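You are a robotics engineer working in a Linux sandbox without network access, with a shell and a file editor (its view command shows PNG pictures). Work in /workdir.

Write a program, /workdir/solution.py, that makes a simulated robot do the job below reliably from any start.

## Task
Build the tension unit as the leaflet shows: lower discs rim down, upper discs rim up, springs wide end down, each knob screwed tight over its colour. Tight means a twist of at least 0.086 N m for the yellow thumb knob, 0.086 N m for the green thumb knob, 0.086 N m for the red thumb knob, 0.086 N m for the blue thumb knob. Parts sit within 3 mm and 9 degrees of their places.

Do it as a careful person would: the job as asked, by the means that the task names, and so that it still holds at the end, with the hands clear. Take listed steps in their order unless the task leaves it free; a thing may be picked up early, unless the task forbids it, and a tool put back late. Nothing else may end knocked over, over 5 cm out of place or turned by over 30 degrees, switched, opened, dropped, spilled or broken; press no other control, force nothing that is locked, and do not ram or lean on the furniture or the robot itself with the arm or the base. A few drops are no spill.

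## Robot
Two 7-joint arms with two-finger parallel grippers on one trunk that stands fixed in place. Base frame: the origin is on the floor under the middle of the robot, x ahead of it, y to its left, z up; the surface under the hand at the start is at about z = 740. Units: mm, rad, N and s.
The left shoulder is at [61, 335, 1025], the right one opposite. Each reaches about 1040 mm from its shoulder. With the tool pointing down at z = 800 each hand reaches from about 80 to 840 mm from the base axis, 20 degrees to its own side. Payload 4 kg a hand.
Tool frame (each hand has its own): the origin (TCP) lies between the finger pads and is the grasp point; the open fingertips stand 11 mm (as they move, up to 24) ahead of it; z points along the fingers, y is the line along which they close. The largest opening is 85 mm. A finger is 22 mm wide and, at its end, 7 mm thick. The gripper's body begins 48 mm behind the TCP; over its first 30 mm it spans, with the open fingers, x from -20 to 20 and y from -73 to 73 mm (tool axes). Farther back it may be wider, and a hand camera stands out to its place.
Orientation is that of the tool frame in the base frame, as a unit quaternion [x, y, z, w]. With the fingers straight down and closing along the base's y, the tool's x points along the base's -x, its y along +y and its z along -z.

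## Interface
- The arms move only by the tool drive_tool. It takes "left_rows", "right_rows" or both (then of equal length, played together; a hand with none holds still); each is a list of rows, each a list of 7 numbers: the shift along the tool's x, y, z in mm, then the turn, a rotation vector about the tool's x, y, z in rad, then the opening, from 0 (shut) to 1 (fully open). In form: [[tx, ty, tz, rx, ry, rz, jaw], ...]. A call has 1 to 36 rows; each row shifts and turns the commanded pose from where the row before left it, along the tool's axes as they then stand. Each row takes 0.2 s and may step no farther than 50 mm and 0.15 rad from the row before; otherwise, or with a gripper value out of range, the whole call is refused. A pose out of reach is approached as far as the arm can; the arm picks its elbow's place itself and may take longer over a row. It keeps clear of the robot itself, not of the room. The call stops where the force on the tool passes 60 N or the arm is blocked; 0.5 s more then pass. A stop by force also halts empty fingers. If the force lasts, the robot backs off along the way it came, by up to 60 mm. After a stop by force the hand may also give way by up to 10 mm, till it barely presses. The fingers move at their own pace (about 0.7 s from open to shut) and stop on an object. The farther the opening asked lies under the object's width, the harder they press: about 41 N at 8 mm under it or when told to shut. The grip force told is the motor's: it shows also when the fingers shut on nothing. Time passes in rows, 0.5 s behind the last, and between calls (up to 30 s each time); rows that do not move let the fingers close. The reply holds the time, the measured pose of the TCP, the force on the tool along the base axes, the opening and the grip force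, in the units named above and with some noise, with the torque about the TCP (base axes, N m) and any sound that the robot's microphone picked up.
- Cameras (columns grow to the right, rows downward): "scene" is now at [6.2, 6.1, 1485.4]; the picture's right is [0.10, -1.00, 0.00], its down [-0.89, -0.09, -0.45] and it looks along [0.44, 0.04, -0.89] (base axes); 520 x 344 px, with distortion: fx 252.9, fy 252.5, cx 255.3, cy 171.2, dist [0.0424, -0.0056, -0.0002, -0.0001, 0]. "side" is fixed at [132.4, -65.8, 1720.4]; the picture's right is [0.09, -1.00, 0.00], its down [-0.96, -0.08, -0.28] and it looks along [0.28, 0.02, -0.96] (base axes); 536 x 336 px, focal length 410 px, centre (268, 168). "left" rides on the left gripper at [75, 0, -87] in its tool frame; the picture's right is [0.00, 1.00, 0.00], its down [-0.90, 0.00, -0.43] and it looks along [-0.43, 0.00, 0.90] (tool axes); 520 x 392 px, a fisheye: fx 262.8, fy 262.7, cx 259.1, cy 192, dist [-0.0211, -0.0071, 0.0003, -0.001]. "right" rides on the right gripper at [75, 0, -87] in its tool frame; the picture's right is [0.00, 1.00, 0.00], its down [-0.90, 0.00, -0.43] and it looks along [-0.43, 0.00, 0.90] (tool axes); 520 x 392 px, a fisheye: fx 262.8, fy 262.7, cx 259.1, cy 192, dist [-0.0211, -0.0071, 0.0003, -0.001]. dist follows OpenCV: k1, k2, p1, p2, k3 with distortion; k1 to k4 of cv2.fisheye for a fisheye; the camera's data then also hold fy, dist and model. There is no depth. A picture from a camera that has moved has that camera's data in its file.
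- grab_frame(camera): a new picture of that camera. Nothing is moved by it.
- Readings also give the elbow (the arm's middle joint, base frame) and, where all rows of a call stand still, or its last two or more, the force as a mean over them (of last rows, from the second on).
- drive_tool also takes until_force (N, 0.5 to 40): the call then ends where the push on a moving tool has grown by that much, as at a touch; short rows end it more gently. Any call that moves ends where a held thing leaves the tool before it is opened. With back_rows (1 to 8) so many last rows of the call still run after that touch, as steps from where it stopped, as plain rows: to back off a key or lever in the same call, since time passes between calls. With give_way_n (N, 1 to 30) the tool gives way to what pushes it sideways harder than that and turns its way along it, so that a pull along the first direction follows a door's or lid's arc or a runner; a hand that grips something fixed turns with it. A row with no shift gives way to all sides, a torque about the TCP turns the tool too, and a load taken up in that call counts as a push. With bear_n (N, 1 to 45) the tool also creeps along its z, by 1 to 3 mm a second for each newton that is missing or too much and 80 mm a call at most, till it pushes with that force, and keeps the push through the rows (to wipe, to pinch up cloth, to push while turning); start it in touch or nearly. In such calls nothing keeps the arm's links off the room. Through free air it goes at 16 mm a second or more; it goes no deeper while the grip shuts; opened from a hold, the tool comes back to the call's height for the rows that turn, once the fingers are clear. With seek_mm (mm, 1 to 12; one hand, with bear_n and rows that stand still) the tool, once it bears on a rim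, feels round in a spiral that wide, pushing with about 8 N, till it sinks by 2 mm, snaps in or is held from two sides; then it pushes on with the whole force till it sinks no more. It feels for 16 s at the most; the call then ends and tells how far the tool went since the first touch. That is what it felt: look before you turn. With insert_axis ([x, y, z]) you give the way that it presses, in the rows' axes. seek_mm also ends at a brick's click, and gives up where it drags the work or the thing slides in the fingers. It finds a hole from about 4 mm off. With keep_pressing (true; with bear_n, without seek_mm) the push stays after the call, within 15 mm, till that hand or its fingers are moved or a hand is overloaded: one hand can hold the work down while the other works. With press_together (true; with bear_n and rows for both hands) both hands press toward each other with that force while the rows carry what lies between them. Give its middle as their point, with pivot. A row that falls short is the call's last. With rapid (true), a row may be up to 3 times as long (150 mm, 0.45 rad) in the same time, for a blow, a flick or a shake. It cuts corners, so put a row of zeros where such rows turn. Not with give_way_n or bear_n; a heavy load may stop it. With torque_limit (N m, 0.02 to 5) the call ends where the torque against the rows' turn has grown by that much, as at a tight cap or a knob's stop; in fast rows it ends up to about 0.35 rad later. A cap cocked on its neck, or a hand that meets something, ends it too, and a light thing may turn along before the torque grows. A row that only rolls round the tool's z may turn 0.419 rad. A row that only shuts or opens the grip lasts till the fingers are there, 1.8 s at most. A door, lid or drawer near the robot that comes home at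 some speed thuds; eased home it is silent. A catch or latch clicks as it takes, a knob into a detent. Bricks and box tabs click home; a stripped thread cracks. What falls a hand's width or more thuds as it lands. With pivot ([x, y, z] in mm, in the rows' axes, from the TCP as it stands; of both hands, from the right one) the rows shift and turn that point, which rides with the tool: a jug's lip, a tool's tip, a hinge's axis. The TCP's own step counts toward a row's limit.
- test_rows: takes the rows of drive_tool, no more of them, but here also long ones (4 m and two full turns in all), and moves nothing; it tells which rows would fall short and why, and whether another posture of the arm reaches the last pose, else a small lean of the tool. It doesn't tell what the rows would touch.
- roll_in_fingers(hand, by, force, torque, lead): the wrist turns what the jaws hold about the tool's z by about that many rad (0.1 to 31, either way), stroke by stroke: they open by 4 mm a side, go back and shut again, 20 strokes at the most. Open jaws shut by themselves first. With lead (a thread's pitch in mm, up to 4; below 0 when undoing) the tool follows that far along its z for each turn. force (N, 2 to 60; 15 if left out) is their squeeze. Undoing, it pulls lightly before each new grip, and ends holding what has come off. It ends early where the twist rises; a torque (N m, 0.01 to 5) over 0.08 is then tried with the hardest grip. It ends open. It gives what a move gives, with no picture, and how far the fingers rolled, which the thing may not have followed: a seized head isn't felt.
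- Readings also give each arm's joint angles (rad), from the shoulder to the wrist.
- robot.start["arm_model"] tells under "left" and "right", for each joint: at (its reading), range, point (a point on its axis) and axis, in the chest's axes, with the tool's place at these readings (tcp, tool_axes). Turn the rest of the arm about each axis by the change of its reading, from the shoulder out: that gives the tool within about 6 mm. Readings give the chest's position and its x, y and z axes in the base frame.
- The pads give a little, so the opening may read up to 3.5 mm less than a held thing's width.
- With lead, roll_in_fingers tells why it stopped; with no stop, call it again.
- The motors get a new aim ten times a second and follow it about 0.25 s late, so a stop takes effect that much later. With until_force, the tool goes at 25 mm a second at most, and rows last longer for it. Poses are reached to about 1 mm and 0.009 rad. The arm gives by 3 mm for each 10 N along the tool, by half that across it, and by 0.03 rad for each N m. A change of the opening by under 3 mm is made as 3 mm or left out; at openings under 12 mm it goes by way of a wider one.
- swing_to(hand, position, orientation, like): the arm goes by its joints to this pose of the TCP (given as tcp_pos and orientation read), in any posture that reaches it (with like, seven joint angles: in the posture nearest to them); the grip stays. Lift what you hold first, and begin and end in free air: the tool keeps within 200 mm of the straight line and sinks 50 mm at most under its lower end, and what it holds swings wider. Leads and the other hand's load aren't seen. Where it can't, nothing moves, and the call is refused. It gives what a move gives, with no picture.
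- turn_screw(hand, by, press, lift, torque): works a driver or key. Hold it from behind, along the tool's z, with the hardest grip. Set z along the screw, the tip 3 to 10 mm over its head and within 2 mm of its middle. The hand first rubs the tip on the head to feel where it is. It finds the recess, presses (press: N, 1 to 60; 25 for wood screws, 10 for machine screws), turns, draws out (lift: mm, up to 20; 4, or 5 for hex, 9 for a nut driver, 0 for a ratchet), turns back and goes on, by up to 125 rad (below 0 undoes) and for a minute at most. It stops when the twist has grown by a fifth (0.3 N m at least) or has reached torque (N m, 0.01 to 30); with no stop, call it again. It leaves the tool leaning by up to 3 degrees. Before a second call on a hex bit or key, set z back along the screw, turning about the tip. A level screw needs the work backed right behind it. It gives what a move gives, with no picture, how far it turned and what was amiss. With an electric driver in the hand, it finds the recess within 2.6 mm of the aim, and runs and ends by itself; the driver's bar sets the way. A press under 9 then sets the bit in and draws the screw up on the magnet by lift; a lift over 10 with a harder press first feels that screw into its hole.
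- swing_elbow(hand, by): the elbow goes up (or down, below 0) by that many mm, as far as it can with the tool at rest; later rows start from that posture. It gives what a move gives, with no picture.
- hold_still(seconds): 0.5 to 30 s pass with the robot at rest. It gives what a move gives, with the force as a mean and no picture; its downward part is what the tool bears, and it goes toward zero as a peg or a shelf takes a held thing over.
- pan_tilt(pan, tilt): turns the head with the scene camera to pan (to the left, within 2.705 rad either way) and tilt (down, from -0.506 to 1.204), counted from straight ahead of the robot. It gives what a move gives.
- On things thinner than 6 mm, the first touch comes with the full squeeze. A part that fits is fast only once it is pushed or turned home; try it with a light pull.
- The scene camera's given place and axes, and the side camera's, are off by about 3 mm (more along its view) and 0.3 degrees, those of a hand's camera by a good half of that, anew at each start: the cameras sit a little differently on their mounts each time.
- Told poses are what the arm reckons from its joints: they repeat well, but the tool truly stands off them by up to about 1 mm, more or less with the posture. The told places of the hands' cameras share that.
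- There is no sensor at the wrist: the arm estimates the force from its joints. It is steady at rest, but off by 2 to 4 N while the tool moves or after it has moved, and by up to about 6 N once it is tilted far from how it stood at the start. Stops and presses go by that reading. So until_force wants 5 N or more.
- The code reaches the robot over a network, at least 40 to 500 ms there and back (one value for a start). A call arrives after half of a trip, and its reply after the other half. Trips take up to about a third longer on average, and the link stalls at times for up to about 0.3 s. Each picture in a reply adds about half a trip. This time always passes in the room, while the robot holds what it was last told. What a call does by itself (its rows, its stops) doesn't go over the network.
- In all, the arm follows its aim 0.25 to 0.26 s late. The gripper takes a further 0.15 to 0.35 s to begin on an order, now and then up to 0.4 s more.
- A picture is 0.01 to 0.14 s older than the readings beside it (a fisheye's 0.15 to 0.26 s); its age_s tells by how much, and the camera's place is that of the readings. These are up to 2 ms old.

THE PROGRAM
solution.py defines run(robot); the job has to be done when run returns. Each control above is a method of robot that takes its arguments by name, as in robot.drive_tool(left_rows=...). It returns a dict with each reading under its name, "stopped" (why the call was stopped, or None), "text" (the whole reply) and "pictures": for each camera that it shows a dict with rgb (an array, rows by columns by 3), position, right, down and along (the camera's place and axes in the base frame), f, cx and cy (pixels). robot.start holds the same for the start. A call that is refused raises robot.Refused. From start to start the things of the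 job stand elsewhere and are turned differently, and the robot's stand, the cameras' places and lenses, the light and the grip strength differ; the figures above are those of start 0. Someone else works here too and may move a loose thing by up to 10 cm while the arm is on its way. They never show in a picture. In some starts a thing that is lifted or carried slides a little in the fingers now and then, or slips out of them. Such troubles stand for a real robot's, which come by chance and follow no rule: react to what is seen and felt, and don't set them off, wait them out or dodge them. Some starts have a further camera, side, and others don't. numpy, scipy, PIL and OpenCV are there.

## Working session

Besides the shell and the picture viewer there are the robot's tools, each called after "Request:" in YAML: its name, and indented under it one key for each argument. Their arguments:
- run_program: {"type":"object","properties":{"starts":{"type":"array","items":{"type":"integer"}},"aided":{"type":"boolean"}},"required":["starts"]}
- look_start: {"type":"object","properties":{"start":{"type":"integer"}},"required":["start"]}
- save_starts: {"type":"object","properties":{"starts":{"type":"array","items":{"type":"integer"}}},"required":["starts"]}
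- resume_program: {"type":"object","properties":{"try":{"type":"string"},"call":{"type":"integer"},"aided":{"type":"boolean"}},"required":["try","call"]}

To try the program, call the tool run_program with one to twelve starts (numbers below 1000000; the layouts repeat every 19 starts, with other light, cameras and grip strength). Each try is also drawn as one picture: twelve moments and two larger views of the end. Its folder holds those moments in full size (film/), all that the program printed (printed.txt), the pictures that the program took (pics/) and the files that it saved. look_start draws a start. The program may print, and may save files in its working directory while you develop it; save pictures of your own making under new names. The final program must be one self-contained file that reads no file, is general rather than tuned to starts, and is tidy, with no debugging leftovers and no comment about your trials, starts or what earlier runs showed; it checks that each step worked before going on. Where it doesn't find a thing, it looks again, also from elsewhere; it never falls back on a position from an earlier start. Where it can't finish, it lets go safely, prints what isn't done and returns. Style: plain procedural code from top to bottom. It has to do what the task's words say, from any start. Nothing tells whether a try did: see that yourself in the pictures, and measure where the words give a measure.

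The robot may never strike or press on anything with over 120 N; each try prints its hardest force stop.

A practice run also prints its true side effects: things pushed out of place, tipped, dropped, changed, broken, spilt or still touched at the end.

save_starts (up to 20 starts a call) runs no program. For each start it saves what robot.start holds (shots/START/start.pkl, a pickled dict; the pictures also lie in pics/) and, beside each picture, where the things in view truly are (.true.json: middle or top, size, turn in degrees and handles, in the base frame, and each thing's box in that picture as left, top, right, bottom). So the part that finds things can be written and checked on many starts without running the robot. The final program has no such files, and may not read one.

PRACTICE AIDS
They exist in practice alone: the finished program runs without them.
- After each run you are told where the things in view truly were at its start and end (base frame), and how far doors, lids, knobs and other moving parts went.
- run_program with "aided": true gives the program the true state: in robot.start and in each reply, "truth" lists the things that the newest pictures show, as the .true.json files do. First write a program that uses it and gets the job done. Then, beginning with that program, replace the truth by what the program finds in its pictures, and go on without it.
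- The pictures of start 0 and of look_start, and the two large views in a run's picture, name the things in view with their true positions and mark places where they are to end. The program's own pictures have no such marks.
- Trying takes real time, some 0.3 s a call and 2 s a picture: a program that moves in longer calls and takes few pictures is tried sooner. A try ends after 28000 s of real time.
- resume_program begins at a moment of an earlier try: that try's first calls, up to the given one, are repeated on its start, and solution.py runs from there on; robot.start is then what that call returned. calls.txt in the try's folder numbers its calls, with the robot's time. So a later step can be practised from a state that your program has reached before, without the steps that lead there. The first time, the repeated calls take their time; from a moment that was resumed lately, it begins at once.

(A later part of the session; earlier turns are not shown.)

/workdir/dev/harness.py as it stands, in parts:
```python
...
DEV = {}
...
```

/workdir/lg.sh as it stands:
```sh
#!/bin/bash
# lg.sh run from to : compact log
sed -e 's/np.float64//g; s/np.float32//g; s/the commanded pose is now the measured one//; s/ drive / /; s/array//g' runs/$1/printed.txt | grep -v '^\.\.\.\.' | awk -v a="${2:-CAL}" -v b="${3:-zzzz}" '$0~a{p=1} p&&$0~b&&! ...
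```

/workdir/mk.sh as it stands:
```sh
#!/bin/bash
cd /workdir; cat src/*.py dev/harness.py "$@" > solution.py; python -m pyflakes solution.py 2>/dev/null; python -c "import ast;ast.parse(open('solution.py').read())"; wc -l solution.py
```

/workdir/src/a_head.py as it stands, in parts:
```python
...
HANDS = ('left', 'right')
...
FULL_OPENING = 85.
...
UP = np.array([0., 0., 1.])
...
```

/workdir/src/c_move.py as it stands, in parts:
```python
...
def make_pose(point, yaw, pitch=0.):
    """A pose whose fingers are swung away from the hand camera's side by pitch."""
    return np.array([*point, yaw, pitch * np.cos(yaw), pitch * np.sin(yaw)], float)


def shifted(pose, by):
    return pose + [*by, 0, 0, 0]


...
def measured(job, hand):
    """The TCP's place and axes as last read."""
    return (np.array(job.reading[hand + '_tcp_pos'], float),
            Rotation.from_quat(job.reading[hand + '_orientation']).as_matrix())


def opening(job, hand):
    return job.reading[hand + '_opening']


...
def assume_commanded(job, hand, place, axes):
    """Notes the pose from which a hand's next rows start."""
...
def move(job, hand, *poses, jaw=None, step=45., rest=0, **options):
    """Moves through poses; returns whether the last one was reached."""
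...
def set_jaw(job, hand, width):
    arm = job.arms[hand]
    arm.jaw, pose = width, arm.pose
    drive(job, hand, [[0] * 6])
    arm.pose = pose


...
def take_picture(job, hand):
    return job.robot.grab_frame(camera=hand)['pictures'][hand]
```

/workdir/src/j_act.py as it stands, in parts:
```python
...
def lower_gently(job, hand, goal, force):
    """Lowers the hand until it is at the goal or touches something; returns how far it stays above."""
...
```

```bash
cd /workdir; W=250 ./lg.sh 019_start14 TRY | sed 's/ q \[[^]]*\]//; s/yaw.*op/op/'; ls runs/019_start14/pics
```

```text
TRY 0
   #1 t=313.9 l n=2  [329.7, 146.3, 776.6] op 35.5 g 0.0 F [0.5, 0.3, 1.6] Tz 0.32 
   #2 t=315.7 l n=4 {'until_force': 6} [328.3, 146.4, 763.2] opped in row 4 (left hand): the force on the tool changed by as much as was asked; 
   #3 t=316.9 l n=1 {'until_force': 6} [328.3, 145.3, 763.2] opped in row 1 (left hand): the force on the tool changed by as much as was asked; t
   #4 t=318.3 l n=3  [329.2, 146.4, 763.2] op 33.3 g 0.0 F [0.1, 0.4, 0.2] Tz 0.11 
   #5 t=319.6 l n=1  [330.0, 145.9, 768.5] op 0.0 g 17.4 F [-0.3, 1.2, 15.7] Tz 0.07 
   #6 t=321.7 l n=1  [330.2, 146.0, 768.5] op 35.9 g 0.0 F [-0.3, 0.9, 1.1] Tz 0.06 
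TRY 1.5
   #7 t=323.1 l n=1  [329.6, 146.8, 776.6] op 32.9 g 0.0 F [1.0, -0.1, 2.2] Tz 0.04 
   #8 t=325.0 l n=4 {'until_force': 6} [327.9, 145.7, 763.3] opped in row 4 (left hand): the force on the tool changed by as much as was asked;
   #9 t=326.3 l n=1 {'until_force': 6} [329.1, 146.4, 763.2] opped in row 1 (left hand): the force on the tool changed by as much as was asked; t
   #10 t=327.6 l n=3  [329.1, 146.1, 763.1] op 32.9 g 0.0 F [0.1, 1.6, 6.2] Tz 0.1 
   #11 t=329.3 l n=1  [329.2, 145.7, 764.5] op 23.7 g 22.2 F [0.2, -0.4, 8.8] Tz 0.12 
   #12 t=330.7 l n=9  [328.9, 196.0, 801.0] opped in row 4 (left hand): the held thing left the tool; ']
   #13 pic left t=None
   #14 t=332.2 l n=2  [329.2, 146.1, 763.8] op 0.0 g 20.9 F [-0.7, 0.9, 3.1] Tz 0.07 
   #15 t=333.8 l n=1  [329.0, 147.1, 763.8] op 35.9 g 0.1 F [0.6, 0.9, 2.2] Tz 0.15 
TRY 3
   #16 t=335.2 l n=1  [328.5, 146.7, 777.0] op 32.9 g 0.1 F [0.4, 1.2, 1.3] Tz -0.11 
   #17 t=337.1 l n=4 {'until_force': 6} [328.9, 146.2, 763.2] opped in row 4 (left hand): the force on the tool changed by as much as was asked;
   #18 t=338.2 l n=1 {'until_force': 6} [328.6, 146.2, 763.2] opped in row 1 (left hand): the force on the tool changed by as much as was asked;
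   #19 t=339.6 l n=3  [328.6, 146.0, 763.1] op 33.3 g 0.2 F [-1.4, 1.2, 8.8] Tz 0.09 
   #20 t=341.6 l n=1  [328.3, 146.0, 763.7] op 0.0 g 20.2 F [0.7, 1.4, 12.4] Tz -0.03 
   #21 t=343.5 l n=1  [328.1, 146.2, 763.7] op 35.9 g 0.0 F [0.5, 1.1, 0.2] Tz 0.09 
TRY 5
   #22 t=344.9 l n=1  [328.8, 146.2, 777.1] op 32.9 g 0.1 F [0.5, 0.2, -1.1] Tz 0.15 
   #23 t=346.7 l n=4 {'until_force': 6} [329.2, 146.1, 763.0] opped in row 4 (left hand): the force on the tool changed by as much as was asked; t
   #24 t=347.9 l n=1 {'until_force': 6} [329.2, 146.0, 763.0] opped in row 1 (left hand): the force on the tool changed by as much as was asked;
   #25 t=349.3 l n=3  [329.1, 145.8, 762.9] op 33.7 g 1.3 F [-0.3, 2.3, 14.0] Tz -0.03 
   #26 t=355.0 l n=1  [329.6, 145.5, 763.9] op 1.9 g 3.1 F [1.2, 1.7, 16.2] Tz -0.03 
   #27 t=357.1 l n=1  [329.7, 145.6, 763.9] op 35.5 g 0.2 F [0.7, 0.8, 1.0] Tz 0.18 
cpu 1.0

204_left.json
204_left.png
```

```bash
cd /workdir; cat > dev/mini.py <<'EOF'

def _mini(robot, base=(467., 140, 768, 0)):
    job = SimpleNamespace(robot=robot, reading=robot.start, table=740.5, hand='left', arms={}, parts=[], foreign=[], doubts=[], missed=[], base=np.array(base))
    for hand in HANDS:
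        job.arms[hand] = SimpleNamespace(jaw=FULL_OPENING)
        assume_commanded(job, hand, *measured(job, hand))
    return job
EOF
cat > dev/sc2.py <<'EOF'
def _run(robot):
    job = _mini(robot); hand = 'left'
    for extra, shut, step in ((3, 0, 10), (3, 0, 25), (3, 0, 45), (3, 21, 45), (2, 0, 45), (2, 21, 45), (4, 0, 45)):
        print('TRY', extra, shut, step)
        pose = make_pose([328.8, 146.1, 765], -.3)
        move(job, hand, shifted(pose, 12 * UP), jaw=32)
        lower_gently(job, hand, shifted(pose, -5 * UP), 6)
        move(job, hand, shifted(job.arms[hand].pose, -extra * UP), rest=2)
        set_jaw(job, hand, shut)
        low = job.arms[hand].pose
        if opening(job, hand) > 10:
            if not move(job, hand, shifted(low, 40 * UP), shifted(low, [0, 100, 40]), shifted(low, 40 * UP), step=step): break
            move(job, hand, shifted(low, (extra + 2) * UP), step=step)
        set_jaw(job, hand, 36)
EOF
./mk.sh dev/mini.py dev/sc2.py
```

```text
1353 solution.py
```

Request:
resume_program:
  try: "018_start14"
  call: 157

```text
start 14: the program ran to its end; ended at 322 s after 6 calls; force stops 0; side effects: none; picture: runs/020_start14/film.png
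truly, at the start (base frame, mm): eyelet bar middle [370.0, 120.0, 750.0], turned -66.0 degrees; tension disc middle [334.0, 300.0, 758.0], turned 107.0 degrees; tension disc middle [320.0, 348.0, 761.0], turned 107.0 degrees; tension spring middle [334.0, -45.0, 757.0], turned -94.0 degrees; tension disc middle [384.0, 315.0, 758.0], turned 107.0 degrees; tension disc middle [370.0, 363.0, 761.0], turned 107.0 degrees; tension spring middle [385.0, -49.0, 757.0], turned -94.0 degrees; tension disc middle [434.0, 330.0, 758.0], turned 107.0 degrees; tension disc middle [419.0, 378.0, 761.0], turned 107.0 degrees; tension spring middle [437.0, -52.0, 757.0], turned -94.0 degrees; tension disc middle [484.0, 345.0, 758.0], turned 107.0 degrees; tension disc middle [469.0, 393.0, 761.0], turned 107.0 degrees; tension spring middle [489.0, -56.0, 757.0], turned -94.0 degrees; yellow thumb knob middle [435.0, -118.0, 757.0], turned 52.0 degrees; green thumb knob middle [276.0, 54.0, 749.0], turned -143.0 degrees; red thumb knob middle [609.0, -112.0, 749.0], turned 108.0 degrees
truly, at the end (base frame, mm): eyelet bar middle [496.0, 140.0, 778.0], turned -90.0 degrees; tension disc middle [364.0, 273.0, 742.0], turned 76.0 degrees; tension disc middle [331.0, 151.0, 742.0], turned -87.0 degrees; tension spring middle [334.0, -45.0, 757.0], turned -94.0 degrees; tension disc middle [369.0, 363.0, 761.0], turned 107.0 degrees; tension spring middle [385.0, -49.0, 757.0], turned -94.0 degrees; tension disc middle [466.0, 166.0, 775.0], turned 100.0 degrees; tension disc middle [419.0, 378.0, 761.0], turned 107.0 degrees; tension spring middle [437.0, -52.0, 757.0], turned -94.0 degrees; tension disc middle [442.0, 86.0, 770.0], turned 139.0 degrees; tension disc middle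 [468.0, 393.0, 761.0], turned 107.0 degrees; tension spring middle [489.0, -56.0, 757.0], turned -94.0 degrees; yellow thumb knob middle [435.0, -118.0, 757.0], turned 52.0 degrees; green thumb knob middle [276.0, 54.0, 749.0], turned -143.0 degrees; red thumb knob middle [609.0, -112.0, 749.0], turned 108.0 degrees; blue thumb knob middle [382.0, -99.0, 757.0], turned -94.0 degrees
  1.63] 
   #6 t=322.0 drive l n=26  [328.5, 146.0, 785.8] yaw -0.301 z(0.002 -0.000) op 14.1 g 0.1 F [0.4, -0.3, 1.9] Tz -0.11 q [-1.09  2.22  1.15  0.83  1.69] ['stopped in row 3 (left hand): the held thing left the tool; the commanded pose is now the measured one']
cpu 0.6
....................................................................................................
....................................................................................................
....................................................................................................
....................................................................................................
....................................................................................................
....................................................................................................
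....................................................................................................
....................................................................................................
....................................................................................................
....................................................................................................
....................................................................................................
....................................................................................................
....................................................................................................
....................................................................................................
....................................................................................................
....................................................................................................
....................................................................................................
....................................................................................................
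....................................................................................................
....................................................................................................
....................................................................................................
....................................................................................................
```

```bash
cd /workdir; W=250 ./lg.sh 020_start14 TRY | sed 's/ q \[[^]]*\]//; s/yaw [^)]*)//' | grep -v until_force | cut -c1-150
```

```text
TRY 3 0 10
   #1 t=314.4 l n=2  [329.1, 146.4, 777.1]  op 31.4 g 0.0 F [1.0, 0.8, 1.8] Tz 0.3 
   #4 t=318.8 l n=3  [328.6, 146.0, 763.2]  op 31.4 g 0.2 F [-2.0, 0.9, 10.9] Tz 0.1 
   #5 t=320.9 l n=1  [329.5, 145.9, 763.9]  op 24.8 g 25.9 F [0.7, 0.1, 12.9] Tz 0.18 
   #6 t=322.0 l n=26  [328.5, 146.0, 785.8]  op 14.1 g 0.1 F [0.4, -0.3, 1.9] Tz -0.11 ['stopped in row 3 (left hand): the held thing left the tool; '
cpu 0.6
```

```bash
cd /workdir; python -c "
import json;d=json.load(open([f for f in __import__('glob').glob('shots/0/pics/*left*.true.json')+__import__('glob').glob('shots/0/*left*.true.json')][0]));print(d[:3] if isinstance(d,list) else {k:(v[:3] if isinstance(v,list) else v) for k,v in d.items()})"
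cat > dev/sc2.py <<'EOF'
def _find(robot, job, hand, p):
    move(job, hand, make_pose([p[0], p[1], 830], -.3), jaw=50)
    take_picture(job, hand)
    ds = [np.array(t['middle']) for t in robot.truth if 'disc' in t['name']]
    return min(ds, key=lambda d: np.linalg.norm(d - p))
def _run(robot):
    job = _mini(robot); hand = 'left'; p = np.array([329., 146, 742])
    for extra, shut, pitch in [(e, s, 0) for s in (24.5, 23.5, 22, 18) for e in (1.5, 3)] + [(2, 0, 0), (5, 0, 0), (2, 0, .03), (2, 23, .03)]:
        p = _find(robot, job, hand, p)
        pose = make_pose([p[0], p[1], 765], -.3, pitch)
        move(job, hand, shifted(pose, 10 * UP), jaw=31)
        lower_gently(job, hand, shifted(pose, -5 * UP), 6)
        move(job, hand, shifted(job.arms[hand].pose, -extra * UP), rest=2)
        set_jaw(job, hand, shut)
        low = job.arms[hand].pose; o = opening(job, hand); gf = job.reading['left_grip_force']; ok = None
        if o > 15:
            a = shifted(low, (extra + 5) * UP)
            move(job, hand, a, step=3)
            ok = [move(job, hand, shifted(a, [0, 25, 0]), a, shifted(a, [25, 0, 0]), a, step=25) and job.reading['left_grip_force'] for _ in range(3)]
            move(job, hand, shifted(low, (extra + 1) * UP))
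        print('RES', extra, shut, pitch, p, o, gf, ok, opening(job, hand))
        set_jaw(job, hand, 36)
DEV['dots'] = 0
EOF
./mk.sh dev/mini.py dev/sc2.py
```

```text
{'time_s': 0.0, 'things': [{'name': 'eyelet bar', 'centre': [335.0, 173.0, 750.0], 'size': [190.0, 12.0, 20.0], 'yaw': -81.0, 'tilt': 0, 'foot_top_z': [740.0, 760.0], 'box': [241, 40, 364, 72]}, {'name': 'tension disc', 'centre': [406.0, 208.0, 758.0], 'size': [25.0, 24.0, 5.0], 'yaw': 78.0, 'tilt': 180, 'foot_top_z': [756.0, 761.0], 'box': [315, 91, 333, 107]}, {'name': 'tension disc', 'centre': [416.0, 257.0, 761.0], 'size': [25.0, 24.0, 5.0], 'yaw': 78.0, 'tilt': 0, 'foot_top_z': [759.0, 764.0], 'box': [346, 99, 362, 116]}]}
1362 solution.py
```

```bash
cd /workdir; sed -i "s/t\['middle'\]/t['centre']/" dev/sc2.py; sed -i "s/^DEV\['dots'\] = 0//" dev/sc2.py; ./mk.sh dev/mini.py dev/sc2.py
```

```text
1362 solution.py
```

Request:
resume_program:
  try: "018_start14"
  call: 157
  aided: true

```text
start 14: the program ran to its end; ended at 373 s after 41 calls; force stops 0; side effects: none; picture: runs/021_start14/film.png
truly, at the start (base frame, mm): eyelet bar middle [370.0, 120.0, 750.0], turned -66.0 degrees; tension disc middle [334.0, 300.0, 758.0], turned 107.0 degrees; tension disc middle [320.0, 348.0, 761.0], turned 107.0 degrees; tension spring middle [334.0, -45.0, 757.0], turned -94.0 degrees; tension disc middle [384.0, 315.0, 758.0], turned 107.0 degrees; tension disc middle [370.0, 363.0, 761.0], turned 107.0 degrees; tension spring middle [385.0, -49.0, 757.0], turned -94.0 degrees; tension disc middle [434.0, 330.0, 758.0], turned 107.0 degrees; tension disc middle [419.0, 378.0, 761.0], turned 107.0 degrees; tension spring middle [437.0, -52.0, 757.0], turned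 -94.0 degrees; tension disc middle [484.0, 345.0, 758.0], turned 107.0 degrees; tension disc middle [469.0, 393.0, 761.0], turned 107.0 degrees; tension spring middle [489.0, -56.0, 757.0], turned -94.0 degrees; yellow thumb knob middle [435.0, -118.0, 757.0], turned 52.0 degrees; green thumb knob middle [276.0, 54.0, 749.0], turned -143.0 degrees; red thumb knob middle [609.0, -112.0, 749.0], turned 108.0 degrees
truly, at the end (base frame, mm): 
ry: _run(_Spy(robot))
         ~~~~^^^^^^^^^^^^^
  File "solution.py", line 1348, in _run
    p = _find(robot, job, hand, p)
  File "solution.py", line 1344, in _find
    return min(ds, key=lambda d: np.linalg.norm(d - p))
ValueError: min() iterable argument is empty

cpu 0.8
....................................................................................................
....................................................................................................
....................................................................................................
....................................................................................................
....................................................................................................
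....................................................................................................
....................................................................................................
....................................................................................................
....................................................................................................
....................................................................................................
....................................................................................................
....................................................................................................
....................................................................................................
....................................................................................................
....................................................................................................
....................................................................................................
....................................................................................................
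....................................................................................................
....................................................................................................
....................................................................................................
....................................................................................................
....................................................................................................
```

```bash
cd /workdir; grep -A12 "CRASH" runs/021_start14/printed.txt; grep RES runs/021_start14/printed.txt
```

```text
CRASH Traceback (most recent call last):
  File "solution.py", line 1329, in run
    try: _run(_Spy(robot))
         ~~~~^^^^^^^^^^^^^
  File "solution.py", line 1348, in _run
    p = _find(robot, job, hand, p)
  File "solution.py", line 1344, in _find
    return min(ds, key=lambda d: np.linalg.norm(d - p))
ValueError: min() iterable argument is empty

cpu 0.8
....................................................................................................
....................................................................................................
RES 1.5 24.5 0 [329. 146. 742.] 24.8 0.0 [0.0, 0.0, 0.1] 25.2
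RES 3 24.5 0 [324. 153. 742.] 24.8 0.4 [0.1, 0.3, 0.4] 24.8
RES 1.5 23.5 0 [324. 153. 742.] 24.8 4.4 [4.1, 4.3, 3.9] 24.8
```

```bash
cd /workdir; W=250 ./lg.sh 021_start14 "RES 3" | sed 's/ q \[[^]]*\]//; s/yaw [^)]*)//' | cut -c1-170 | head -20; python - <<'EOF'
s=open('/workdir/dev/sc2.py').read()
s=s.replace("key=lambda d: np.linalg.norm(d - p))","key=lambda d: np.linalg.norm(d - p), default=p)\n".rstrip())
s=s.replace("[(e, s, 0) for s in (24.5, 23.5, 22, 18) for e in (1.5, 3)] + [(2, 0, 0), (5, 0, 0), (2, 0, .03), (2, 23, .03)]","[(e, s, 0) for s in (23.5, 23, 22.5, 22, 21, 19) for e in (1.5, 3)] + [(2, 0, 0), (5, 0, 0)]")
s=s.replace("'disc' in t['name']]","'disc' in t['name'] and np.linalg.norm(t['centre'] - p) < 40]")
s=s.replace("[0, 25, 0]","[0, -45, 0]").replace("[25, 0, 0]","[45, 0, 0]").replace("step=25","step=45")
open('/workdir/dev/sc2.py','w').write(s)
EOF
./mk.sh dev/mini.py dev/sc2.py
```

```text
RES 3 24.5 0 [324. 153. 742.] 24.8 0.4 [0.1, 0.3, 0.4] 24.8
   #26 t=352.7 l n=1  [324.2, 152.9, 764.5]  op 35.5 g 0.2 F [0.8, 0.9, 1.9] Tz 0.11 
   #27 t=353.9 l n=2  [324.3, 153.3, 829.9]  op 49.6 g 0.1 F [-0.3, 0.7, 0.2] Tz 0.15 
   #28 pic left t=None
   #29 t=355.9 l n=2  [323.3, 153.2, 774.6]  op 30.7 g 0.2 F [0.0, 0.2, 2.5] Tz 0.11 
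   #30 t=357.5 l n=3 {'until_force': 6} [324.5, 153.4, 763.3]  op 30.7 g 0.1 F [0.7, 2.5, 2.2] Tz 0.01 ['stopped in row 3 (left hand): the force on the tool changed by as
   #31 t=358.7 l n=1 {'until_force': 6} [324.2, 153.1, 763.4]  op 30.7 g 0.0 F [0.4, 0.3, 1.2] Tz 0.23 ['stopped in row 1 (left hand): the force on the tool changed by as
   #32 t=360.1 l n=3  [324.3, 153.1, 763.3]  op 30.7 g 0.2 F [0.2, 0.7, 3.6] Tz 0.24 
   #33 t=361.4 l n=1  [324.3, 152.6, 763.8]  op 24.8 g 4.4 F [1.9, 0.4, 7.9] Tz 0.28 
   #34 t=362.7 l n=3  [323.9, 152.8, 768.3]  op 24.8 g 3.6 F [0.3, 1.2, -0.3] Tz 0.01 
   #35 t=364.9 l n=7  [324.4, 153.6, 767.9]  op 24.8 g 4.1 F [0.3, -0.5, 0.3] Tz 0.22 
   #36 t=367.1 l n=7  [324.1, 153.4, 767.7]  op 24.8 g 4.3 F [1.2, 0.3, 0.0] Tz 0.17 
   #37 t=369.2 l n=7  [324.0, 153.3, 768.1]  op 24.8 g 3.9 F [0.7, 1.0, 0.7] Tz 0.09 
   #38 t=370.2 l n=1  [324.0, 152.8, 764.6]  op 24.8 g 4.1 F [0.1, 1.0, 1.6] Tz -0.13 
RES 1.5 23.5 0 [324. 153. 742.] 24.8 4.4 [4.1, 4.3, 3.9] 24.8
   #39 t=371.5 l n=1  [323.9, 152.7, 764.5]  op 36.3 g 0.0 F [0.0, 1.0, 1.6] Tz -0.12 
   #40 t=372.7 l n=2  [323.8, 153.0, 830.1]  op 50.3 g 0.2 F [0.8, 1.1, 2.4] Tz 0.01 
   #41 pic left t=None
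CRASH Traceback (most recent call last):
  File "solution.py", line 1329, in run
1362 solution.py
```

Request:
resume_program:
  try: "018_start14"
  call: 157
  aided: true

```text
start 14: the program ran to its end; ended at 578 s after 172 calls; force stops 0; side effects: tu upper0 on the floor; picture: runs/022_start14/film.png
truly, at the start (base frame, mm): eyelet bar middle [370.0, 120.0, 750.0], turned -66.0 degrees; tension disc middle [334.0, 300.0, 758.0], turned 107.0 degrees; tension disc middle [320.0, 348.0, 761.0], turned 107.0 degrees; tension spring middle [334.0, -45.0, 757.0], turned -94.0 degrees; tension disc middle [384.0, 315.0, 758.0], turned 107.0 degrees; tension disc middle [370.0, 363.0, 761.0], turned 107.0 degrees; tension spring middle [385.0, -49.0, 757.0], turned -94.0 degrees; tension disc middle [434.0, 330.0, 758.0], turned 107.0 degrees; tension disc middle [419.0, 378.0, 761.0], turned 107.0 degrees; tension spring middle [437.0, -52.0, 757.0], turned -94.0 degrees; tension disc middle [484.0, 345.0, 758.0], turned 107.0 degrees; tension disc middle [469.0, 393.0, 761.0], turned 107.0 degrees; tension spring middle [489.0, -56.0, 757.0], turned -94.0 degrees; yellow thumb knob middle [435.0, -118.0, 757.0], turned 52.0 degrees; green thumb knob middle [276.0, 54.0, 749.0], turned -143.0 degrees; red thumb knob middle [609.0, -112.0, 749.0], turned 108.0 degrees
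truly, at the end (base frame, mm): eyelet bar middle [496.0, 140.0, 778.0], turned -90.0 degrees; tension disc middle [364.0, 273.0, 742.0], turned 76.0 degrees; tension disc middle [712.0, 171.0, 2.0], turned -38.0 degrees; tension disc middle [467.0, 218.0, 775.0], turned 78.0 degrees; tension disc middle [369.0, 363.0, 761.0], turned 107.0 degrees; tension spring middle [385.0, -49.0, 757.0], turned -94.0 degrees; tension disc middle [419.0, 378.0, 761.0], turned 107.0 degrees; tension spring middle [437.0, -52.0, 757.0], turned -94.0 degrees; tension disc middle [442.0, 86.0, 770.0], turned 139.0 degrees; tension disc middle [468.0, 393.0, 761.0], turned 107.0 degrees; tension spring middle [489.0, -56.0, 757.0], turned -94.0 degrees; yellow thumb knob middle [435.0, -118.0, 757.0], turned 52.0 degrees; green thumb knob middle [276.0, 54.0, 749.0], turned -143.0 degrees; red thumb knob middle [609.0, -112.0, 749.0], turned 108.0 degrees; blue thumb knob middle [382.0, -99.0, 757.0], turned -94.0 degrees; disc peg board middle [401.0, 346.0, 753.0], turned -73.0 degrees
truly, parts that move: small brown carton back bottom flap turns from 90 (shut) to 0 (open) degrees: 0 at the start, 0 to 0 on the way, 0 at the end
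.9 g 3.7 F [-0.1, 3.4, 19.4] Tz 0.06 q [-0.8   2.4   1.24  0.53  1.4 ] 
RES 5 0 0 [255. 136. 742.] 1.9 3.7 None 1.9
   #172 t=578.1 drive l n=1  [255.0, 135.8, 764.0] yaw -0.303 z(0.002 -0.002) op 35.5 g 0.0 F [0.7, 1.1, 1.2] Tz 0.13 q [-0.8   2.4   1.24  0.53  1.4 ] 
cpu 1.6
....................................................................................................
....................................................................................................
....................................................................................................
....................................................................................................
....................................................................................................
....................................................................................................
....................................................................................................
....................................................................................................
....................................................................................................
....................................................................................................
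....................................................................................................
....................................................................................................
....................................................................................................
....................................................................................................
....................................................................................................
....................................................................................................
....................................................................................................
....................................................................................................
....................................................................................................
....................................................................................................
....................................................................................................
....................................................................................................
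```

```bash
cd /workdir; grep -A12 "CRASH" runs/022_start14/printed.txt; grep RES runs/022_start14/printed.txt
```

```text
RES 1.5 23.5 0 [329. 146. 742.] 24.8 2.1 [0.0, 0.0, 0.0] 23.7
RES 3 23.5 0 [304. 143. 742.] 24.8 26.0 [0.1, 0.0, 0.1] 24.1
RES 1.5 23 0 [304. 143. 742.] 22.9 0.1 [0.1, 0.0, 0.1] 23.3
RES 3 23 0 [304. 143. 742.] 21.8 1.0 [0.1, 0.0, 0.0] 21.1
RES 1.5 22.5 0 [304. 143. 742.] 22.6 0.0 [0.1, 0.1, 0.0] 22.9
RES 3 22.5 0 [281. 143. 742.] 24.1 17.0 [False, 0.1, 0.0] 22.9
RES 1.5 22 0 [255. 136. 742.] 24.1 17.7 [False, 0.2, 0.0] 21.5
RES 3 22 0 [255. 136. 742.] 21.8 3.3 [0.0, 0.1, 0.1] 20.7
RES 1.5 21 0 [255. 136. 742.] 20.7 0.1 [0.0, 0.1, 0.0] 20.7
RES 3 21 0 [255. 136. 742.] 21.1 0.0 [0.0, 0.1, 0.1] 21.1
RES 1.5 19 0 [255. 136. 742.] 19.6 0.1 [0.0, 0.2, 0.0] 19.6
RES 3 19 0 [255. 136. 742.] 19.6 0.0 [0.1, 0.0, 0.1] 19.2
RES 2 0 0 [255. 136. 742.] 0.0 21.7 None 0.0
RES 5 0 0 [255. 136. 742.] 1.9 3.7 None 1.9
```

```bash
cd /workdir; ./mk.sh
```

```text
1332 solution.py
```

Request:
run_program:
  starts: [19,20,21,22,23,24,25,26,27,28,29,30]

```text
start 19: the program ran to its end; ended at 1223 s after 278 calls; force stops 0; side effects: none; picture: runs/023_start19/film.png
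truly, at the start (base frame, mm): eyelet bar middle [335.0, 173.0, 750.0], turned -81.0 degrees; tension disc middle [406.0, 208.0, 758.0], turned 78.0 degrees; tension disc middle [416.0, 257.0, 761.0], turned 78.0 degrees; tension spring middle [392.0, -196.0, 757.0], turned -87.0 degrees; tension disc middle [457.0, 198.0, 758.0], turned 78.0 degrees; tension disc middle [467.0, 246.0, 761.0], turned 78.0 degrees; tension spring middle [444.0, -194.0, 757.0], turned -87.0 degrees; tension disc middle [508.0, 187.0, 758.0], turned 78.0 degrees; tension disc middle [518.0, 236.0, 761.0], turned 78.0 degrees; tension spring middle [496.0, -191.0, 757.0], turned -87.0 degrees; tension disc middle [559.0, 177.0, 758.0], turned 78.0 degrees; tension disc middle [569.0, 226.0, 761.0], turned 78.0 degrees; tension spring middle [548.0, -189.0, 757.0], turned -87.0 degrees; yellow thumb knob middle [498.0, -241.0, 757.0], turned -87.0 degrees; green thumb knob middle [440.0, -83.0, 749.0], turned -175.0 degrees; red thumb knob middle [595.0, -21.0, 749.0], turned -179.0 degrees
truly, at the end (base frame, mm): eyelet bar middle [546.0, -10.0, 778.0], turned -90.0 degrees; tension disc middle [517.0, -87.0, 775.0], turned -6.0 degrees; tension disc middle [517.0, -87.0, 780.0], turned 69.0 degrees; tension disc middle [517.0, -36.0, 775.0], turned 98.0 degrees; tension disc middle [517.0, -36.0, 780.0], turned -10.0 degrees; tension disc middle [517.0, 17.0, 775.0], turned 2.0 degrees; tension disc middle [517.0, 17.0, 780.0], turned 77.0 degrees; tension disc middle [517.0, 69.0, 775.0], turned 88.0 degrees; tension disc middle [517.0, 69.0, 780.0], turned 90.0 degrees; yellow thumb knob middle [517.0, 68.0, 806.0], turned -23.0 degrees; green thumb knob middle [517.0,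 16.0, 806.0], turned 174.0 degrees; red thumb knob middle [517.0, -36.0, 806.0], turned 175.0 degrees; blue thumb knob middle [517.0, -88.0, 806.0], turned -3.0 degrees; small brown carton left bottom flap middle [350.0, -535.0, 748.0], turned to 0.0 degrees (shut 90.0, open 0.0); small brown carton front bottom flap middle [346.0, -565.0, 742.0], turned to 0.0 degrees (shut 90.0, open 0.0); small brown carton back bottom flap middle [346.0, -695.0, 750.0], turned to 0.0 degrees (shut 90.0, open 0.0)
truly, parts that move: small brown carton left bottom flap turns from 90 (shut) to 0 (open) degrees: 0 at the start, 0 to 0 on the way, 0 at the end; small brown carton front bottom flap turns from 90 (shut) to 0 (open) degrees: 0 at the start, 0 to 0 on the way, 0 at the end; small brown carton back bottom flap turns from 90 (shut) to 0 (open) degrees: 0 at the start, 0 to 0 on the way, 0 at the end
 2', 'stopped: the twist at the wrist rose to the torque asked for']
   turns 5.296994815984461 2
ALL DONE
   #278 t=1223.0 drive r n=17  [289.3, -590.2, 1010.1] yaw -1.445 z(-0.001 -0.002) op 32.7 g 0.1 F [0.4, -0.5, -0.4] Tz -0.05 q [-1.86  1.81  0.85  1.64  1.53] 
cpu 37.8
....................................................................................................
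....................................................................................................
....................................................................................................
....................................................................................................
....................................................................................................
....................................................................................................
....................................................................................................
....................................................................................................
....................................................................................................
....................................................................................................
....................................................................................................
....................................................................................................
....................................................................................................
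....................................................................................................
....................................................................................................
....................................................................................................
....................................................................................................
....................................................................................................
....................................................................................................
....................................................................................................
....................................................................................................
....................................................................................................

start 20: the program ran to its end; ended at 1379 s after 335 calls; force stops 0; side effects: none; picture: runs/023_start20/film.png
truly, at the start (base frame, mm): eyelet bar middle [405.0, 143.0, 750.0], turned 116.0 degrees; tension disc middle [396.0, 307.0, 758.0], turned 87.0 degrees; tension disc middle [399.0, 357.0, 761.0], turned 87.0 degrees; tension spring middle [406.0, -114.0, 757.0], turned -91.0 degrees; tension disc middle [448.0, 304.0, 758.0], turned 87.0 degrees; tension disc middle [451.0, 354.0, 761.0], turned 87.0 degrees; tension spring middle [458.0, -115.0, 757.0], turned -91.0 degrees; tension disc middle [500.0, 301.0, 758.0], turned 87.0 degrees; tension disc middle [503.0, 351.0, 761.0], turned 87.0 degrees; tension spring middle [509.0, -116.0, 757.0], turned -91.0 degrees; tension disc middle [552.0, 298.0, 758.0], turned 87.0 degrees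; tension disc middle [555.0, 347.0, 761.0], turned 87.0 degrees; tension spring middle [561.0, -118.0, 757.0], turned -91.0 degrees; yellow thumb knob middle [508.0, -166.0, 757.0], turned -91.0 degrees; green thumb knob middle [352.0, -3.0, 749.0], turned -86.0 degrees; red thumb knob middle [634.0, -160.0, 749.0], turned -130.0 degrees
truly, at the end (base frame, mm): eyelet bar middle [546.0, 90.0, 778.0], turned 90.0 degrees; tension disc middle [517.0, 12.0, 775.0], turned 85.0 degrees; tension disc middle [517.0, 12.0, 780.0], turned 1.0 degrees; tension spring middle [518.0, 168.0, 788.0], turned -60.0 degrees; tension disc middle [517.0, 64.0, 775.0], turned -1.0 degrees; tension disc middle [517.0, 64.0, 780.0], turned -1.0 degrees; tension spring middle [518.0, 12.0, 788.0], turned -54.0 degrees; tension disc middle [517.0, 116.0, 775.0], turned 80.0 degrees; tension disc middle [516.0, 116.0, 780.0], turned -3.0 degrees; tension spring middle [518.0, 116.0, 788.0], turned -80.0 degrees; tension disc middle [517.0, 168.0, 775.0], turned 93.0 degrees; tension disc middle [516.0, 168.0, 780.0], turned 37.0 degrees; tension spring middle [517.0, 65.0, 788.0], turned -108.0 degrees; yellow thumb knob middle [517.0, 168.0, 806.0], turned 4.0 degrees; green thumb knob middle [517.0, 116.0, 806.0], turned -115.0 degrees; red thumb knob middle [517.0, 64.0, 806.0], turned 132.0 degrees
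kes: 2', 'stopped: the twist at the wrist rose to the torque asked for']
   turns 5.227603260796395 2
ALL DONE
   #335 t=1379.3 drive r n=19  [290.3, -590.4, 1009.1] yaw -1.446 z(0.004 0.004) op 33.6 g 0.1 F [2.2, 0.8, 1.1] Tz -0.02 q [-1.87  1.81  0.86  1.65  1.52] 
cpu 47.8
....................................................................................................
....................................................................................................
....................................................................................................
....................................................................................................
....................................................................................................
....................................................................................................
....................................................................................................
....................................................................................................
....................................................................................................
....................................................................................................
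....................................................................................................
....................................................................................................
....................................................................................................
....................................................................................................
....................................................................................................
....................................................................................................
....................................................................................................
....................................................................................................
....................................................................................................
....................................................................................................
....................................................................................................
....................................................................................................

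start 21: the program ran to its end; ended at 1243 s after 293 calls; force stops 0; side effects: none; picture: runs/023_start21/film.png
truly, at the start (base frame, mm): eyelet bar middle [334.0, 74.0, 750.0], turned 95.0 degrees; tension disc middle [365.0, 249.0, 758.0], turned 102.0 degrees; tension disc middle [355.0, 298.0, 761.0], turned 102.0 degrees; tension spring middle [336.0, -149.0, 757.0], turned -89.0 degrees; tension disc middle [416.0, 259.0, 758.0], turned 102.0 degrees; tension disc middle [406.0, 308.0, 761.0], turned 102.0 degrees; tension spring middle [388.0, -148.0, 757.0], turned -89.0 degrees; tension disc middle [467.0, 270.0, 758.0], turned 102.0 degrees; tension disc middle [457.0, 319.0, 761.0], turned 102.0 degrees; tension spring middle [440.0, -147.0, 757.0], turned -89.0 degrees; tension disc middle [518.0, 280.0, 758.0], turned 102.0 degrees; tension disc middle [508.0, 329.0, 761.0], turned 102.0 degrees; tension spring middle [492.0, -146.0, 757.0], turned -89.0 degrees; yellow thumb knob middle [449.0, -189.0, 757.0], turned -130.0 degrees; green thumb knob middle [300.0, -67.0, 749.0], turned 98.0 degrees; red thumb knob middle [534.0, -54.0, 749.0], turned -70.0 degrees
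truly, at the end (base frame, mm): eyelet bar middle [496.0, 41.0, 778.0], turned 90.0 degrees; tension disc middle [467.0, 118.0, 775.0], turned -6.0 degrees; tension disc middle [467.0, 118.0, 780.0], turned -6.0 degrees; tension spring middle [467.0, 66.0, 788.0], turned 159.0 degrees; tension disc middle [467.0, 66.0, 775.0], turned 104.0 degrees; tension disc middle [467.0, 66.0, 780.0], turned -4.0 degrees; tension spring middle [467.0, 13.0, 788.0], turned 158.0 degrees; tension disc middle [467.0, 14.0, 775.0], turned -9.0 degrees; tension disc middle [467.0, 14.0, 780.0], turned -9.0 degrees; tension spring middle [467.0, -38.0, 788.0], turned -80.0 degrees; tension disc middle [467.0, -38.0, 775.0], turned 103.0 degrees; tension disc middle [467.0, -37.0, 780.0], turned 107.0 degrees; tension spring middle [467.0, 118.0, 788.0], turned -90.0 degrees; yellow thumb knob middle [467.0, 118.0, 806.0], turned 22.0 degrees; green thumb knob middle [467.0, 66.0, 806.0], turned 31.0 degrees; red thumb knob middle [467.0, 14.0, 806.0], turned 168.0 degrees
es: 2', 'stopped: the twist at the wrist rose to the torque asked for']
   turns 5.227603260796395 2
ALL DONE
   #293 t=1242.9 drive r n=18  [291.3, -589.9, 1010.5] yaw -1.442 z(0.004 -0.001) op 33.2 g 0.2 F [1.5, 0.3, -0.6] Tz 0.09 q [-1.82  1.81  0.82  1.59  1.58] 
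cpu 40.1
....................................................................................................
....................................................................................................
....................................................................................................
....................................................................................................
....................................................................................................
....................................................................................................
....................................................................................................
....................................................................................................
....................................................................................................
....................................................................................................
....................................................................................................
....................................................................................................
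....................................................................................................
....................................................................................................
....................................................................................................
....................................................................................................
....................................................................................................
....................................................................................................
....................................................................................................
....................................................................................................
....................................................................................................
....................................................................................................

start 22: the program ran to its end; ended at 1233 s after 288 calls; force stops 0; side effects: none; picture: runs/023_start22/film.png
truly, at the start (base frame, mm): eyelet bar middle [463.0, 543.0, 750.0], turned 177.0 degrees; tension disc middle [462.0, 404.0, 758.0], turned 95.0 degrees; tension disc middle [457.0, 454.0, 761.0], turned 95.0 degrees; tension spring middle [453.0, 43.0, 757.0], turned -91.0 degrees; tension disc middle [513.0, 409.0, 758.0], turned 95.0 degrees; tension disc middle [509.0, 458.0, 761.0], turned 95.0 degrees; tension spring middle [505.0, 43.0, 757.0], turned -91.0 degrees; tension disc middle [565.0, 413.0, 758.0], turned 95.0 degrees; tension disc middle [561.0, 463.0, 761.0], turned 95.0 degrees; tension spring middle [557.0, 42.0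, 757.0], turned -91.0 degrees; tension disc middle [617.0, 418.0, 758.0], turned 95.0 degrees; tension disc middle [613.0, 468.0, 761.0], turned 95.0 degrees; tension spring middle [609.0, 42.0, 757.0], turned -91.0 degrees; yellow thumb knob middle [556.0, -8.0, 757.0], turned -91.0 degrees; green thumb knob middle [423.0, 131.0, 749.0], turned -167.0 degrees; red thumb knob middle [683.0, -13.0, 749.0], turned 131.0 degrees
truly, at the end (base frame, mm): eyelet bar middle [596.0, 240.0, 778.0], turned 90.0 degrees; tension disc middle [566.0, 318.0, 775.0], turned 6.0 degrees; tension disc middle [566.0, 318.0, 780.0], turned 6.0 degrees; tension disc middle [567.0, 266.0, 775.0], turned 85.0 degrees; tension disc middle [567.0, 266.0, 780.0], turned -3.0 degrees; tension spring middle [567.0, 162.0, 788.0], turned -75.0 degrees; tension disc middle [567.0, 214.0, 775.0], turned 1.0 degrees; tension disc middle [567.0, 214.0, 780.0], turned 1.0 degrees; tension spring middle [567.0, 266.0, 788.0], turned -178.0 degrees; tension disc middle [566.0, 163.0, 775.0], turned 73.0 degrees; tension disc middle [567.0, 162.0, 780.0], turned -1.0 degrees; tension spring middle [566.0, 214.0, 788.0], turned -99.0 degrees; yellow thumb knob middle [567.0, 318.0, 806.0], turned -156.0 degrees; green thumb knob middle [567.0, 266.0, 806.0], turned 136.0 degrees; red thumb knob middle [567.0, 214.0, 806.0], turned 1.0 degrees; blue thumb knob middle [567.0, 162.0, 806.0], turned 88.0 degrees
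okes: 2', 'stopped: the twist at the wrist rose to the torque asked for']
   turns 5.344263834082754 2
ALL DONE
   #288 t=1233.2 drive l n=16  [289.6, 589.7, 1009.9] yaw 1.445 z(0.000 0.000) op 32.8 g 0.1 F [0.8, 0.5, -1.2] Tz -0.08 q [ 0.68  1.85 -0.1   1.18  2.67] 
cpu 40.9
....................................................................................................
....................................................................................................
....................................................................................................
....................................................................................................
....................................................................................................
....................................................................................................
....................................................................................................
....................................................................................................
....................................................................................................
....................................................................................................
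....................................................................................................
....................................................................................................
....................................................................................................
....................................................................................................
....................................................................................................
....................................................................................................
....................................................................................................
....................................................................................................
....................................................................................................
....................................................................................................
....................................................................................................
....................................................................................................

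start 23: the program ran to its end; ended at 1311 s after 333 calls; force stops 0; side effects: none; picture: runs/023_start23/film.png
truly, at the start (base frame, mm): eyelet bar middle [410.0, 130.0, 750.0], turned -70.0 degrees; tension disc middle [397.0, 289.0, 758.0], turned 96.0 degrees; tension disc middle [392.0, 339.0, 761.0], turned 96.0 degrees; tension spring middle [346.0, -93.0, 746.0], turned 99.0 degrees; tension disc middle [449.0, 295.0, 758.0], turned 96.0 degrees; tension disc middle [444.0, 345.0, 761.0], turned 96.0 degrees; tension spring middle [431.0, -102.0, 757.0], turned -95.0 degrees; tension disc middle [501.0, 301.0, 758.0], turned 96.0 degrees; tension disc middle [495.0, 350.0, 761.0], turned 96.0 degrees; tension spring middle [482.0, -106.0, 757.0], turned -95.0 degrees; tension disc middle [552.0, 306.0, 758.0], turned 96.0 degrees; tension disc middle [547.0, 356.0, 761.0], turned 96.0 degrees; tension spring middle [534.0, -111.0, 757.0], turned -95.0 degrees; yellow thumb knob middle [479.0, -156.0, 757.0], turned -95.0 degrees; green thumb knob middle [367.0, -33.0, 749.0], turned -175.0 degrees; red thumb knob middle [599.0, -156.0, 749.0], turned 44.0 degrees
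truly, at the end (base frame, mm): eyelet bar middle [546.0, 90.0, 778.0], turned -90.0 degrees; tension disc middle [517.0, 168.0, 775.0], turned -7.0 degrees; tension disc middle [516.0, 168.0, 780.0], turned -6.0 degrees; tension spring middle [517.0, 167.0, 788.0], turned -131.0 degrees; tension disc middle [517.0, 116.0, 775.0], turned 91.0 degrees; tension disc middle [517.0, 115.0, 780.0], turned -2.0 degrees; tension spring middle [517.0, 115.0, 788.0], turned 165.0 degrees; tension disc middle [517.0, 64.0, 775.0], turned -6.0 degrees; tension disc middle [517.0, 64.0, 780.0], turned -8.0 degrees; tension spring middle [516.0, 12.0, 788.0], turned -93.0 degrees; tension disc middle [517.0, 12.0, 775.0], turned 102.0 degrees; tension disc middle [517.0, 12.0, 780.0], turned 38.0 degrees; tension spring middle [516.0, 64.0, 788.0], turned -110.0 degrees; yellow thumb knob middle [517.0, 168.0, 806.0], turned -175.0 degrees; green thumb knob middle [517.0, 116.0, 806.0], turned 121.0 degrees; red thumb knob middle [517.0, 64.0, 806.0], turned -57.0 degrees
es: 2', 'stopped: the twist at the wrist rose to the torque asked for']
   turns 5.338693411074537 2
ALL DONE
   #333 t=1311.3 drive l n=19  [289.8, 590.2, 1010.0] yaw 1.442 z(0.001 -0.002) op 33.2 g 0.0 F [-1.2, -1.1, 0.0] Tz -0.08 q [ 1.25  1.86 -0.25  1.21  2.87] 
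cpu 47.8
....................................................................................................
....................................................................................................
....................................................................................................
....................................................................................................
....................................................................................................
....................................................................................................
....................................................................................................
....................................................................................................
....................................................................................................
....................................................................................................
....................................................................................................
....................................................................................................
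....................................................................................................
....................................................................................................
....................................................................................................
....................................................................................................
....................................................................................................
....................................................................................................
....................................................................................................
....................................................................................................
....................................................................................................
....................................................................................................

start 24: the program ran to its end; ended at 1230 s after 319 calls; force stops 0; side effects: none; picture: runs/023_start24/film.png
truly, at the start (base frame, mm): eyelet bar middle [296.0, 278.0, 750.0], turned -89.0 degrees; tension disc middle [349.0, 270.0, 758.0], turned 90.0 degrees; tension disc middle [349.0, 320.0, 761.0], turned 90.0 degrees; tension spring middle [344.0, -111.0, 757.0], turned -90.0 degrees; tension disc middle [401.0, 270.0, 758.0], turned 90.0 degrees; tension disc middle [401.0, 320.0, 761.0], turned 90.0 degrees; tension spring middle [396.0, -111.0, 757.0], turned -90.0 degrees; tension disc middle [453.0, 270.0, 758.0], turned 90.0 degrees; tension disc middle [453.0, 320.0, 761.0], turned 90.0 degrees; tension spring middle [448.0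, -111.0, 757.0], turned -90.0 degrees; tension disc middle [505.0, 270.0, 758.0], turned 90.0 degrees; tension disc middle [505.0, 320.0, 761.0], turned 90.0 degrees; tension spring middle [500.0, -112.0, 757.0], turned -90.0 degrees; yellow thumb knob middle [447.0, -161.0, 757.0], turned -90.0 degrees; green thumb knob middle [277.0, -119.0, 749.0], turned -109.0 degrees; red thumb knob middle [613.0, -155.0, 749.0], turned 172.0 degrees
truly, at the end (base frame, mm): eyelet bar middle [495.0, 90.0, 778.0], turned -90.0 degrees; tension disc middle [467.0, 168.0, 775.0], turned 0.0 degrees; tension disc middle [467.0, 169.0, 780.0], turned 0.0 degrees; tension spring middle [468.0, 168.0, 788.0], turned -48.0 degrees; tension disc middle [467.0, 116.0, 775.0], turned 95.0 degrees; tension disc middle [466.0, 116.0, 780.0], turned 0.0 degrees; tension spring middle [467.0, 116.0, 788.0], turned -64.0 degrees; tension disc middle [467.0, 12.0, 775.0], turned 84.0 degrees; tension disc middle [467.0, 65.0, 780.0], turned -5.0 degrees; tension spring middle [467.0, 64.0, 788.0], turned -77.0 degrees; tension disc middle [467.0, 65.0, 775.0], turned 87.0 degrees; tension disc middle [467.0, 12.0, 780.0], turned -9.0 degrees; tension spring middle [467.0, 12.0, 788.0], turned -106.0 degrees; yellow thumb knob middle [467.0, 168.0, 806.0], turned 11.0 degrees; green thumb knob middle [467.0, 116.0, 806.0], turned -132.0 degrees; red thumb knob middle [467.0, 64.0, 806.0], turned 95.0 degrees
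s: 2', 'stopped: the twist at the wrist rose to the torque asked for']
   turns 5.2276032607963945 2
ALL DONE
   #319 t=1229.7 drive r n=19  [291.7, -590.5, 1011.1] yaw -1.436 z(0.001 0.004) op 33.6 g 0.0 F [1.0, 1.8, -2.7] Tz -0.14 q [-1.77  1.8   0.78  1.55  1.64] 
cpu 43.3
....................................................................................................
....................................................................................................
....................................................................................................
....................................................................................................
....................................................................................................
....................................................................................................
....................................................................................................
....................................................................................................
....................................................................................................
....................................................................................................
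....................................................................................................
....................................................................................................
....................................................................................................
....................................................................................................
....................................................................................................
....................................................................................................
....................................................................................................
....................................................................................................
....................................................................................................
....................................................................................................
....................................................................................................
....................................................................................................

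start 25: the program ran to its end; ended at 1290 s after 320 calls; force stops 0; side effects: none; picture: runs/023_start25/film.png
truly, at the start (base frame, mm): eyelet bar middle [342.0, 168.0, 750.0], turned -107.0 degrees; tension disc middle [314.0, 388.0, 758.0], turned 105.0 degrees; tension disc middle [301.0, 437.0, 761.0], turned 105.0 degrees; tension spring middle [329.0, -5.0, 757.0], turned -89.0 degrees; tension disc middle [364.0, 401.0, 758.0], turned 105.0 degrees; tension disc middle [352.0, 450.0, 761.0], turned 105.0 degrees; tension spring middle [381.0, -4.0, 757.0], turned -89.0 degrees; tension disc middle [415.0, 414.0, 758.0], turned 105.0 degrees; tension disc middle [402.0, 463.0, 761.0], turned 105.0 degrees; tension spring middle [433.0, -3.0, 757.0], turned -89.0 degrees; tension disc middle [465.0, 427.0, 758.0], turned 105.0 degrees; tension disc middle [452.0, 476.0, 761.0], turned 105.0 degrees; tension spring middle [485.0, -1.0, 757.0], turned -89.0 degrees; yellow thumb knob middle [416.0, 119.0, 749.0], turned -108.0 degrees; green thumb knob middle [274.0, 258.0, 749.0], turned -20.0 degrees; red thumb knob middle [676.0, 2.0, 749.0], turned -81.0 degrees
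truly, at the end (base frame, mm): eyelet bar middle [496.0, 190.0, 778.0], turned -90.0 degrees; tension disc middle [466.0, 268.0, 775.0], turned -3.0 degrees; tension disc middle [467.0, 268.0, 780.0], turned 11.0 degrees; tension disc middle [467.0, 217.0, 775.0], turned 76.0 degrees; tension disc middle [467.0, 217.0, 780.0], turned -9.0 degrees; tension disc middle [467.0, 165.0, 775.0], turned 0.0 degrees; tension disc middle [467.0, 165.0, 780.0], turned 0.0 degrees; tension disc middle [467.0, 113.0, 775.0], turned 85.0 degrees; tension disc middle [467.0, 112.0, 780.0], turned 68.0 degrees; yellow thumb knob middle [467.0, 268.0, 806.0], turned -71.0 degrees; green thumb knob middle [467.0, 216.0, 806.0], turned -120.0 degrees; red thumb knob middle [467.0, 164.0, 806.0], turned -169.0 degrees; blue thumb knob middle [467.0, 112.0, 806.0], turned -130.0 degrees; guide bridge middle [332.0, 625.0, 748.0], turned -87.0 degrees; small brown carton back bottom flap middle [296.0, -495.0, 750.0], turned to 0.0 degrees (shut 90.0, open 0.0); small brown carton back wall middle [377.0, -495.0, 750.0], turned to 178.0 degrees (shut 90.0, open 0.0)
truly, parts that move: small brown carton back bottom flap turns from 90 (shut) to 0 (open) degrees: 0 at the start, 0 to 0 on the way, 0 at the end; small brown carton back wall turns from 90 (shut) to 0 (open) degrees: 178 at the start, 178 to 178 on the way, 178 at the end
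: 2', 'stopped: the twist at the wrist rose to the torque asked for']
   turns 5.2276032607963945 2
ALL DONE
   #320 t=1290.1 drive r n=21  [288.2, -589.5, 1010.6] yaw -1.448 z(-0.003 -0.000) op 32.8 g 0.1 F [1.9, 1.8, 2.2] Tz -0.03 q [-1.96  1.81  0.91  1.76  1.43] 
cpu 45.7
....................................................................................................
....................................................................................................
....................................................................................................
....................................................................................................
....................................................................................................
....................................................................................................
....................................................................................................
....................................................................................................
....................................................................................................
....................................................................................................
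....................................................................................................
....................................................................................................
....................................................................................................
....................................................................................................
....................................................................................................
....................................................................................................
....................................................................................................
....................................................................................................
....................................................................................................
....................................................................................................
....................................................................................................
....................................................................................................

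start 26: the program ran to its end; ended at 1234 s after 297 calls; force stops 0; side effects: none; picture: runs/023_start26/film.png
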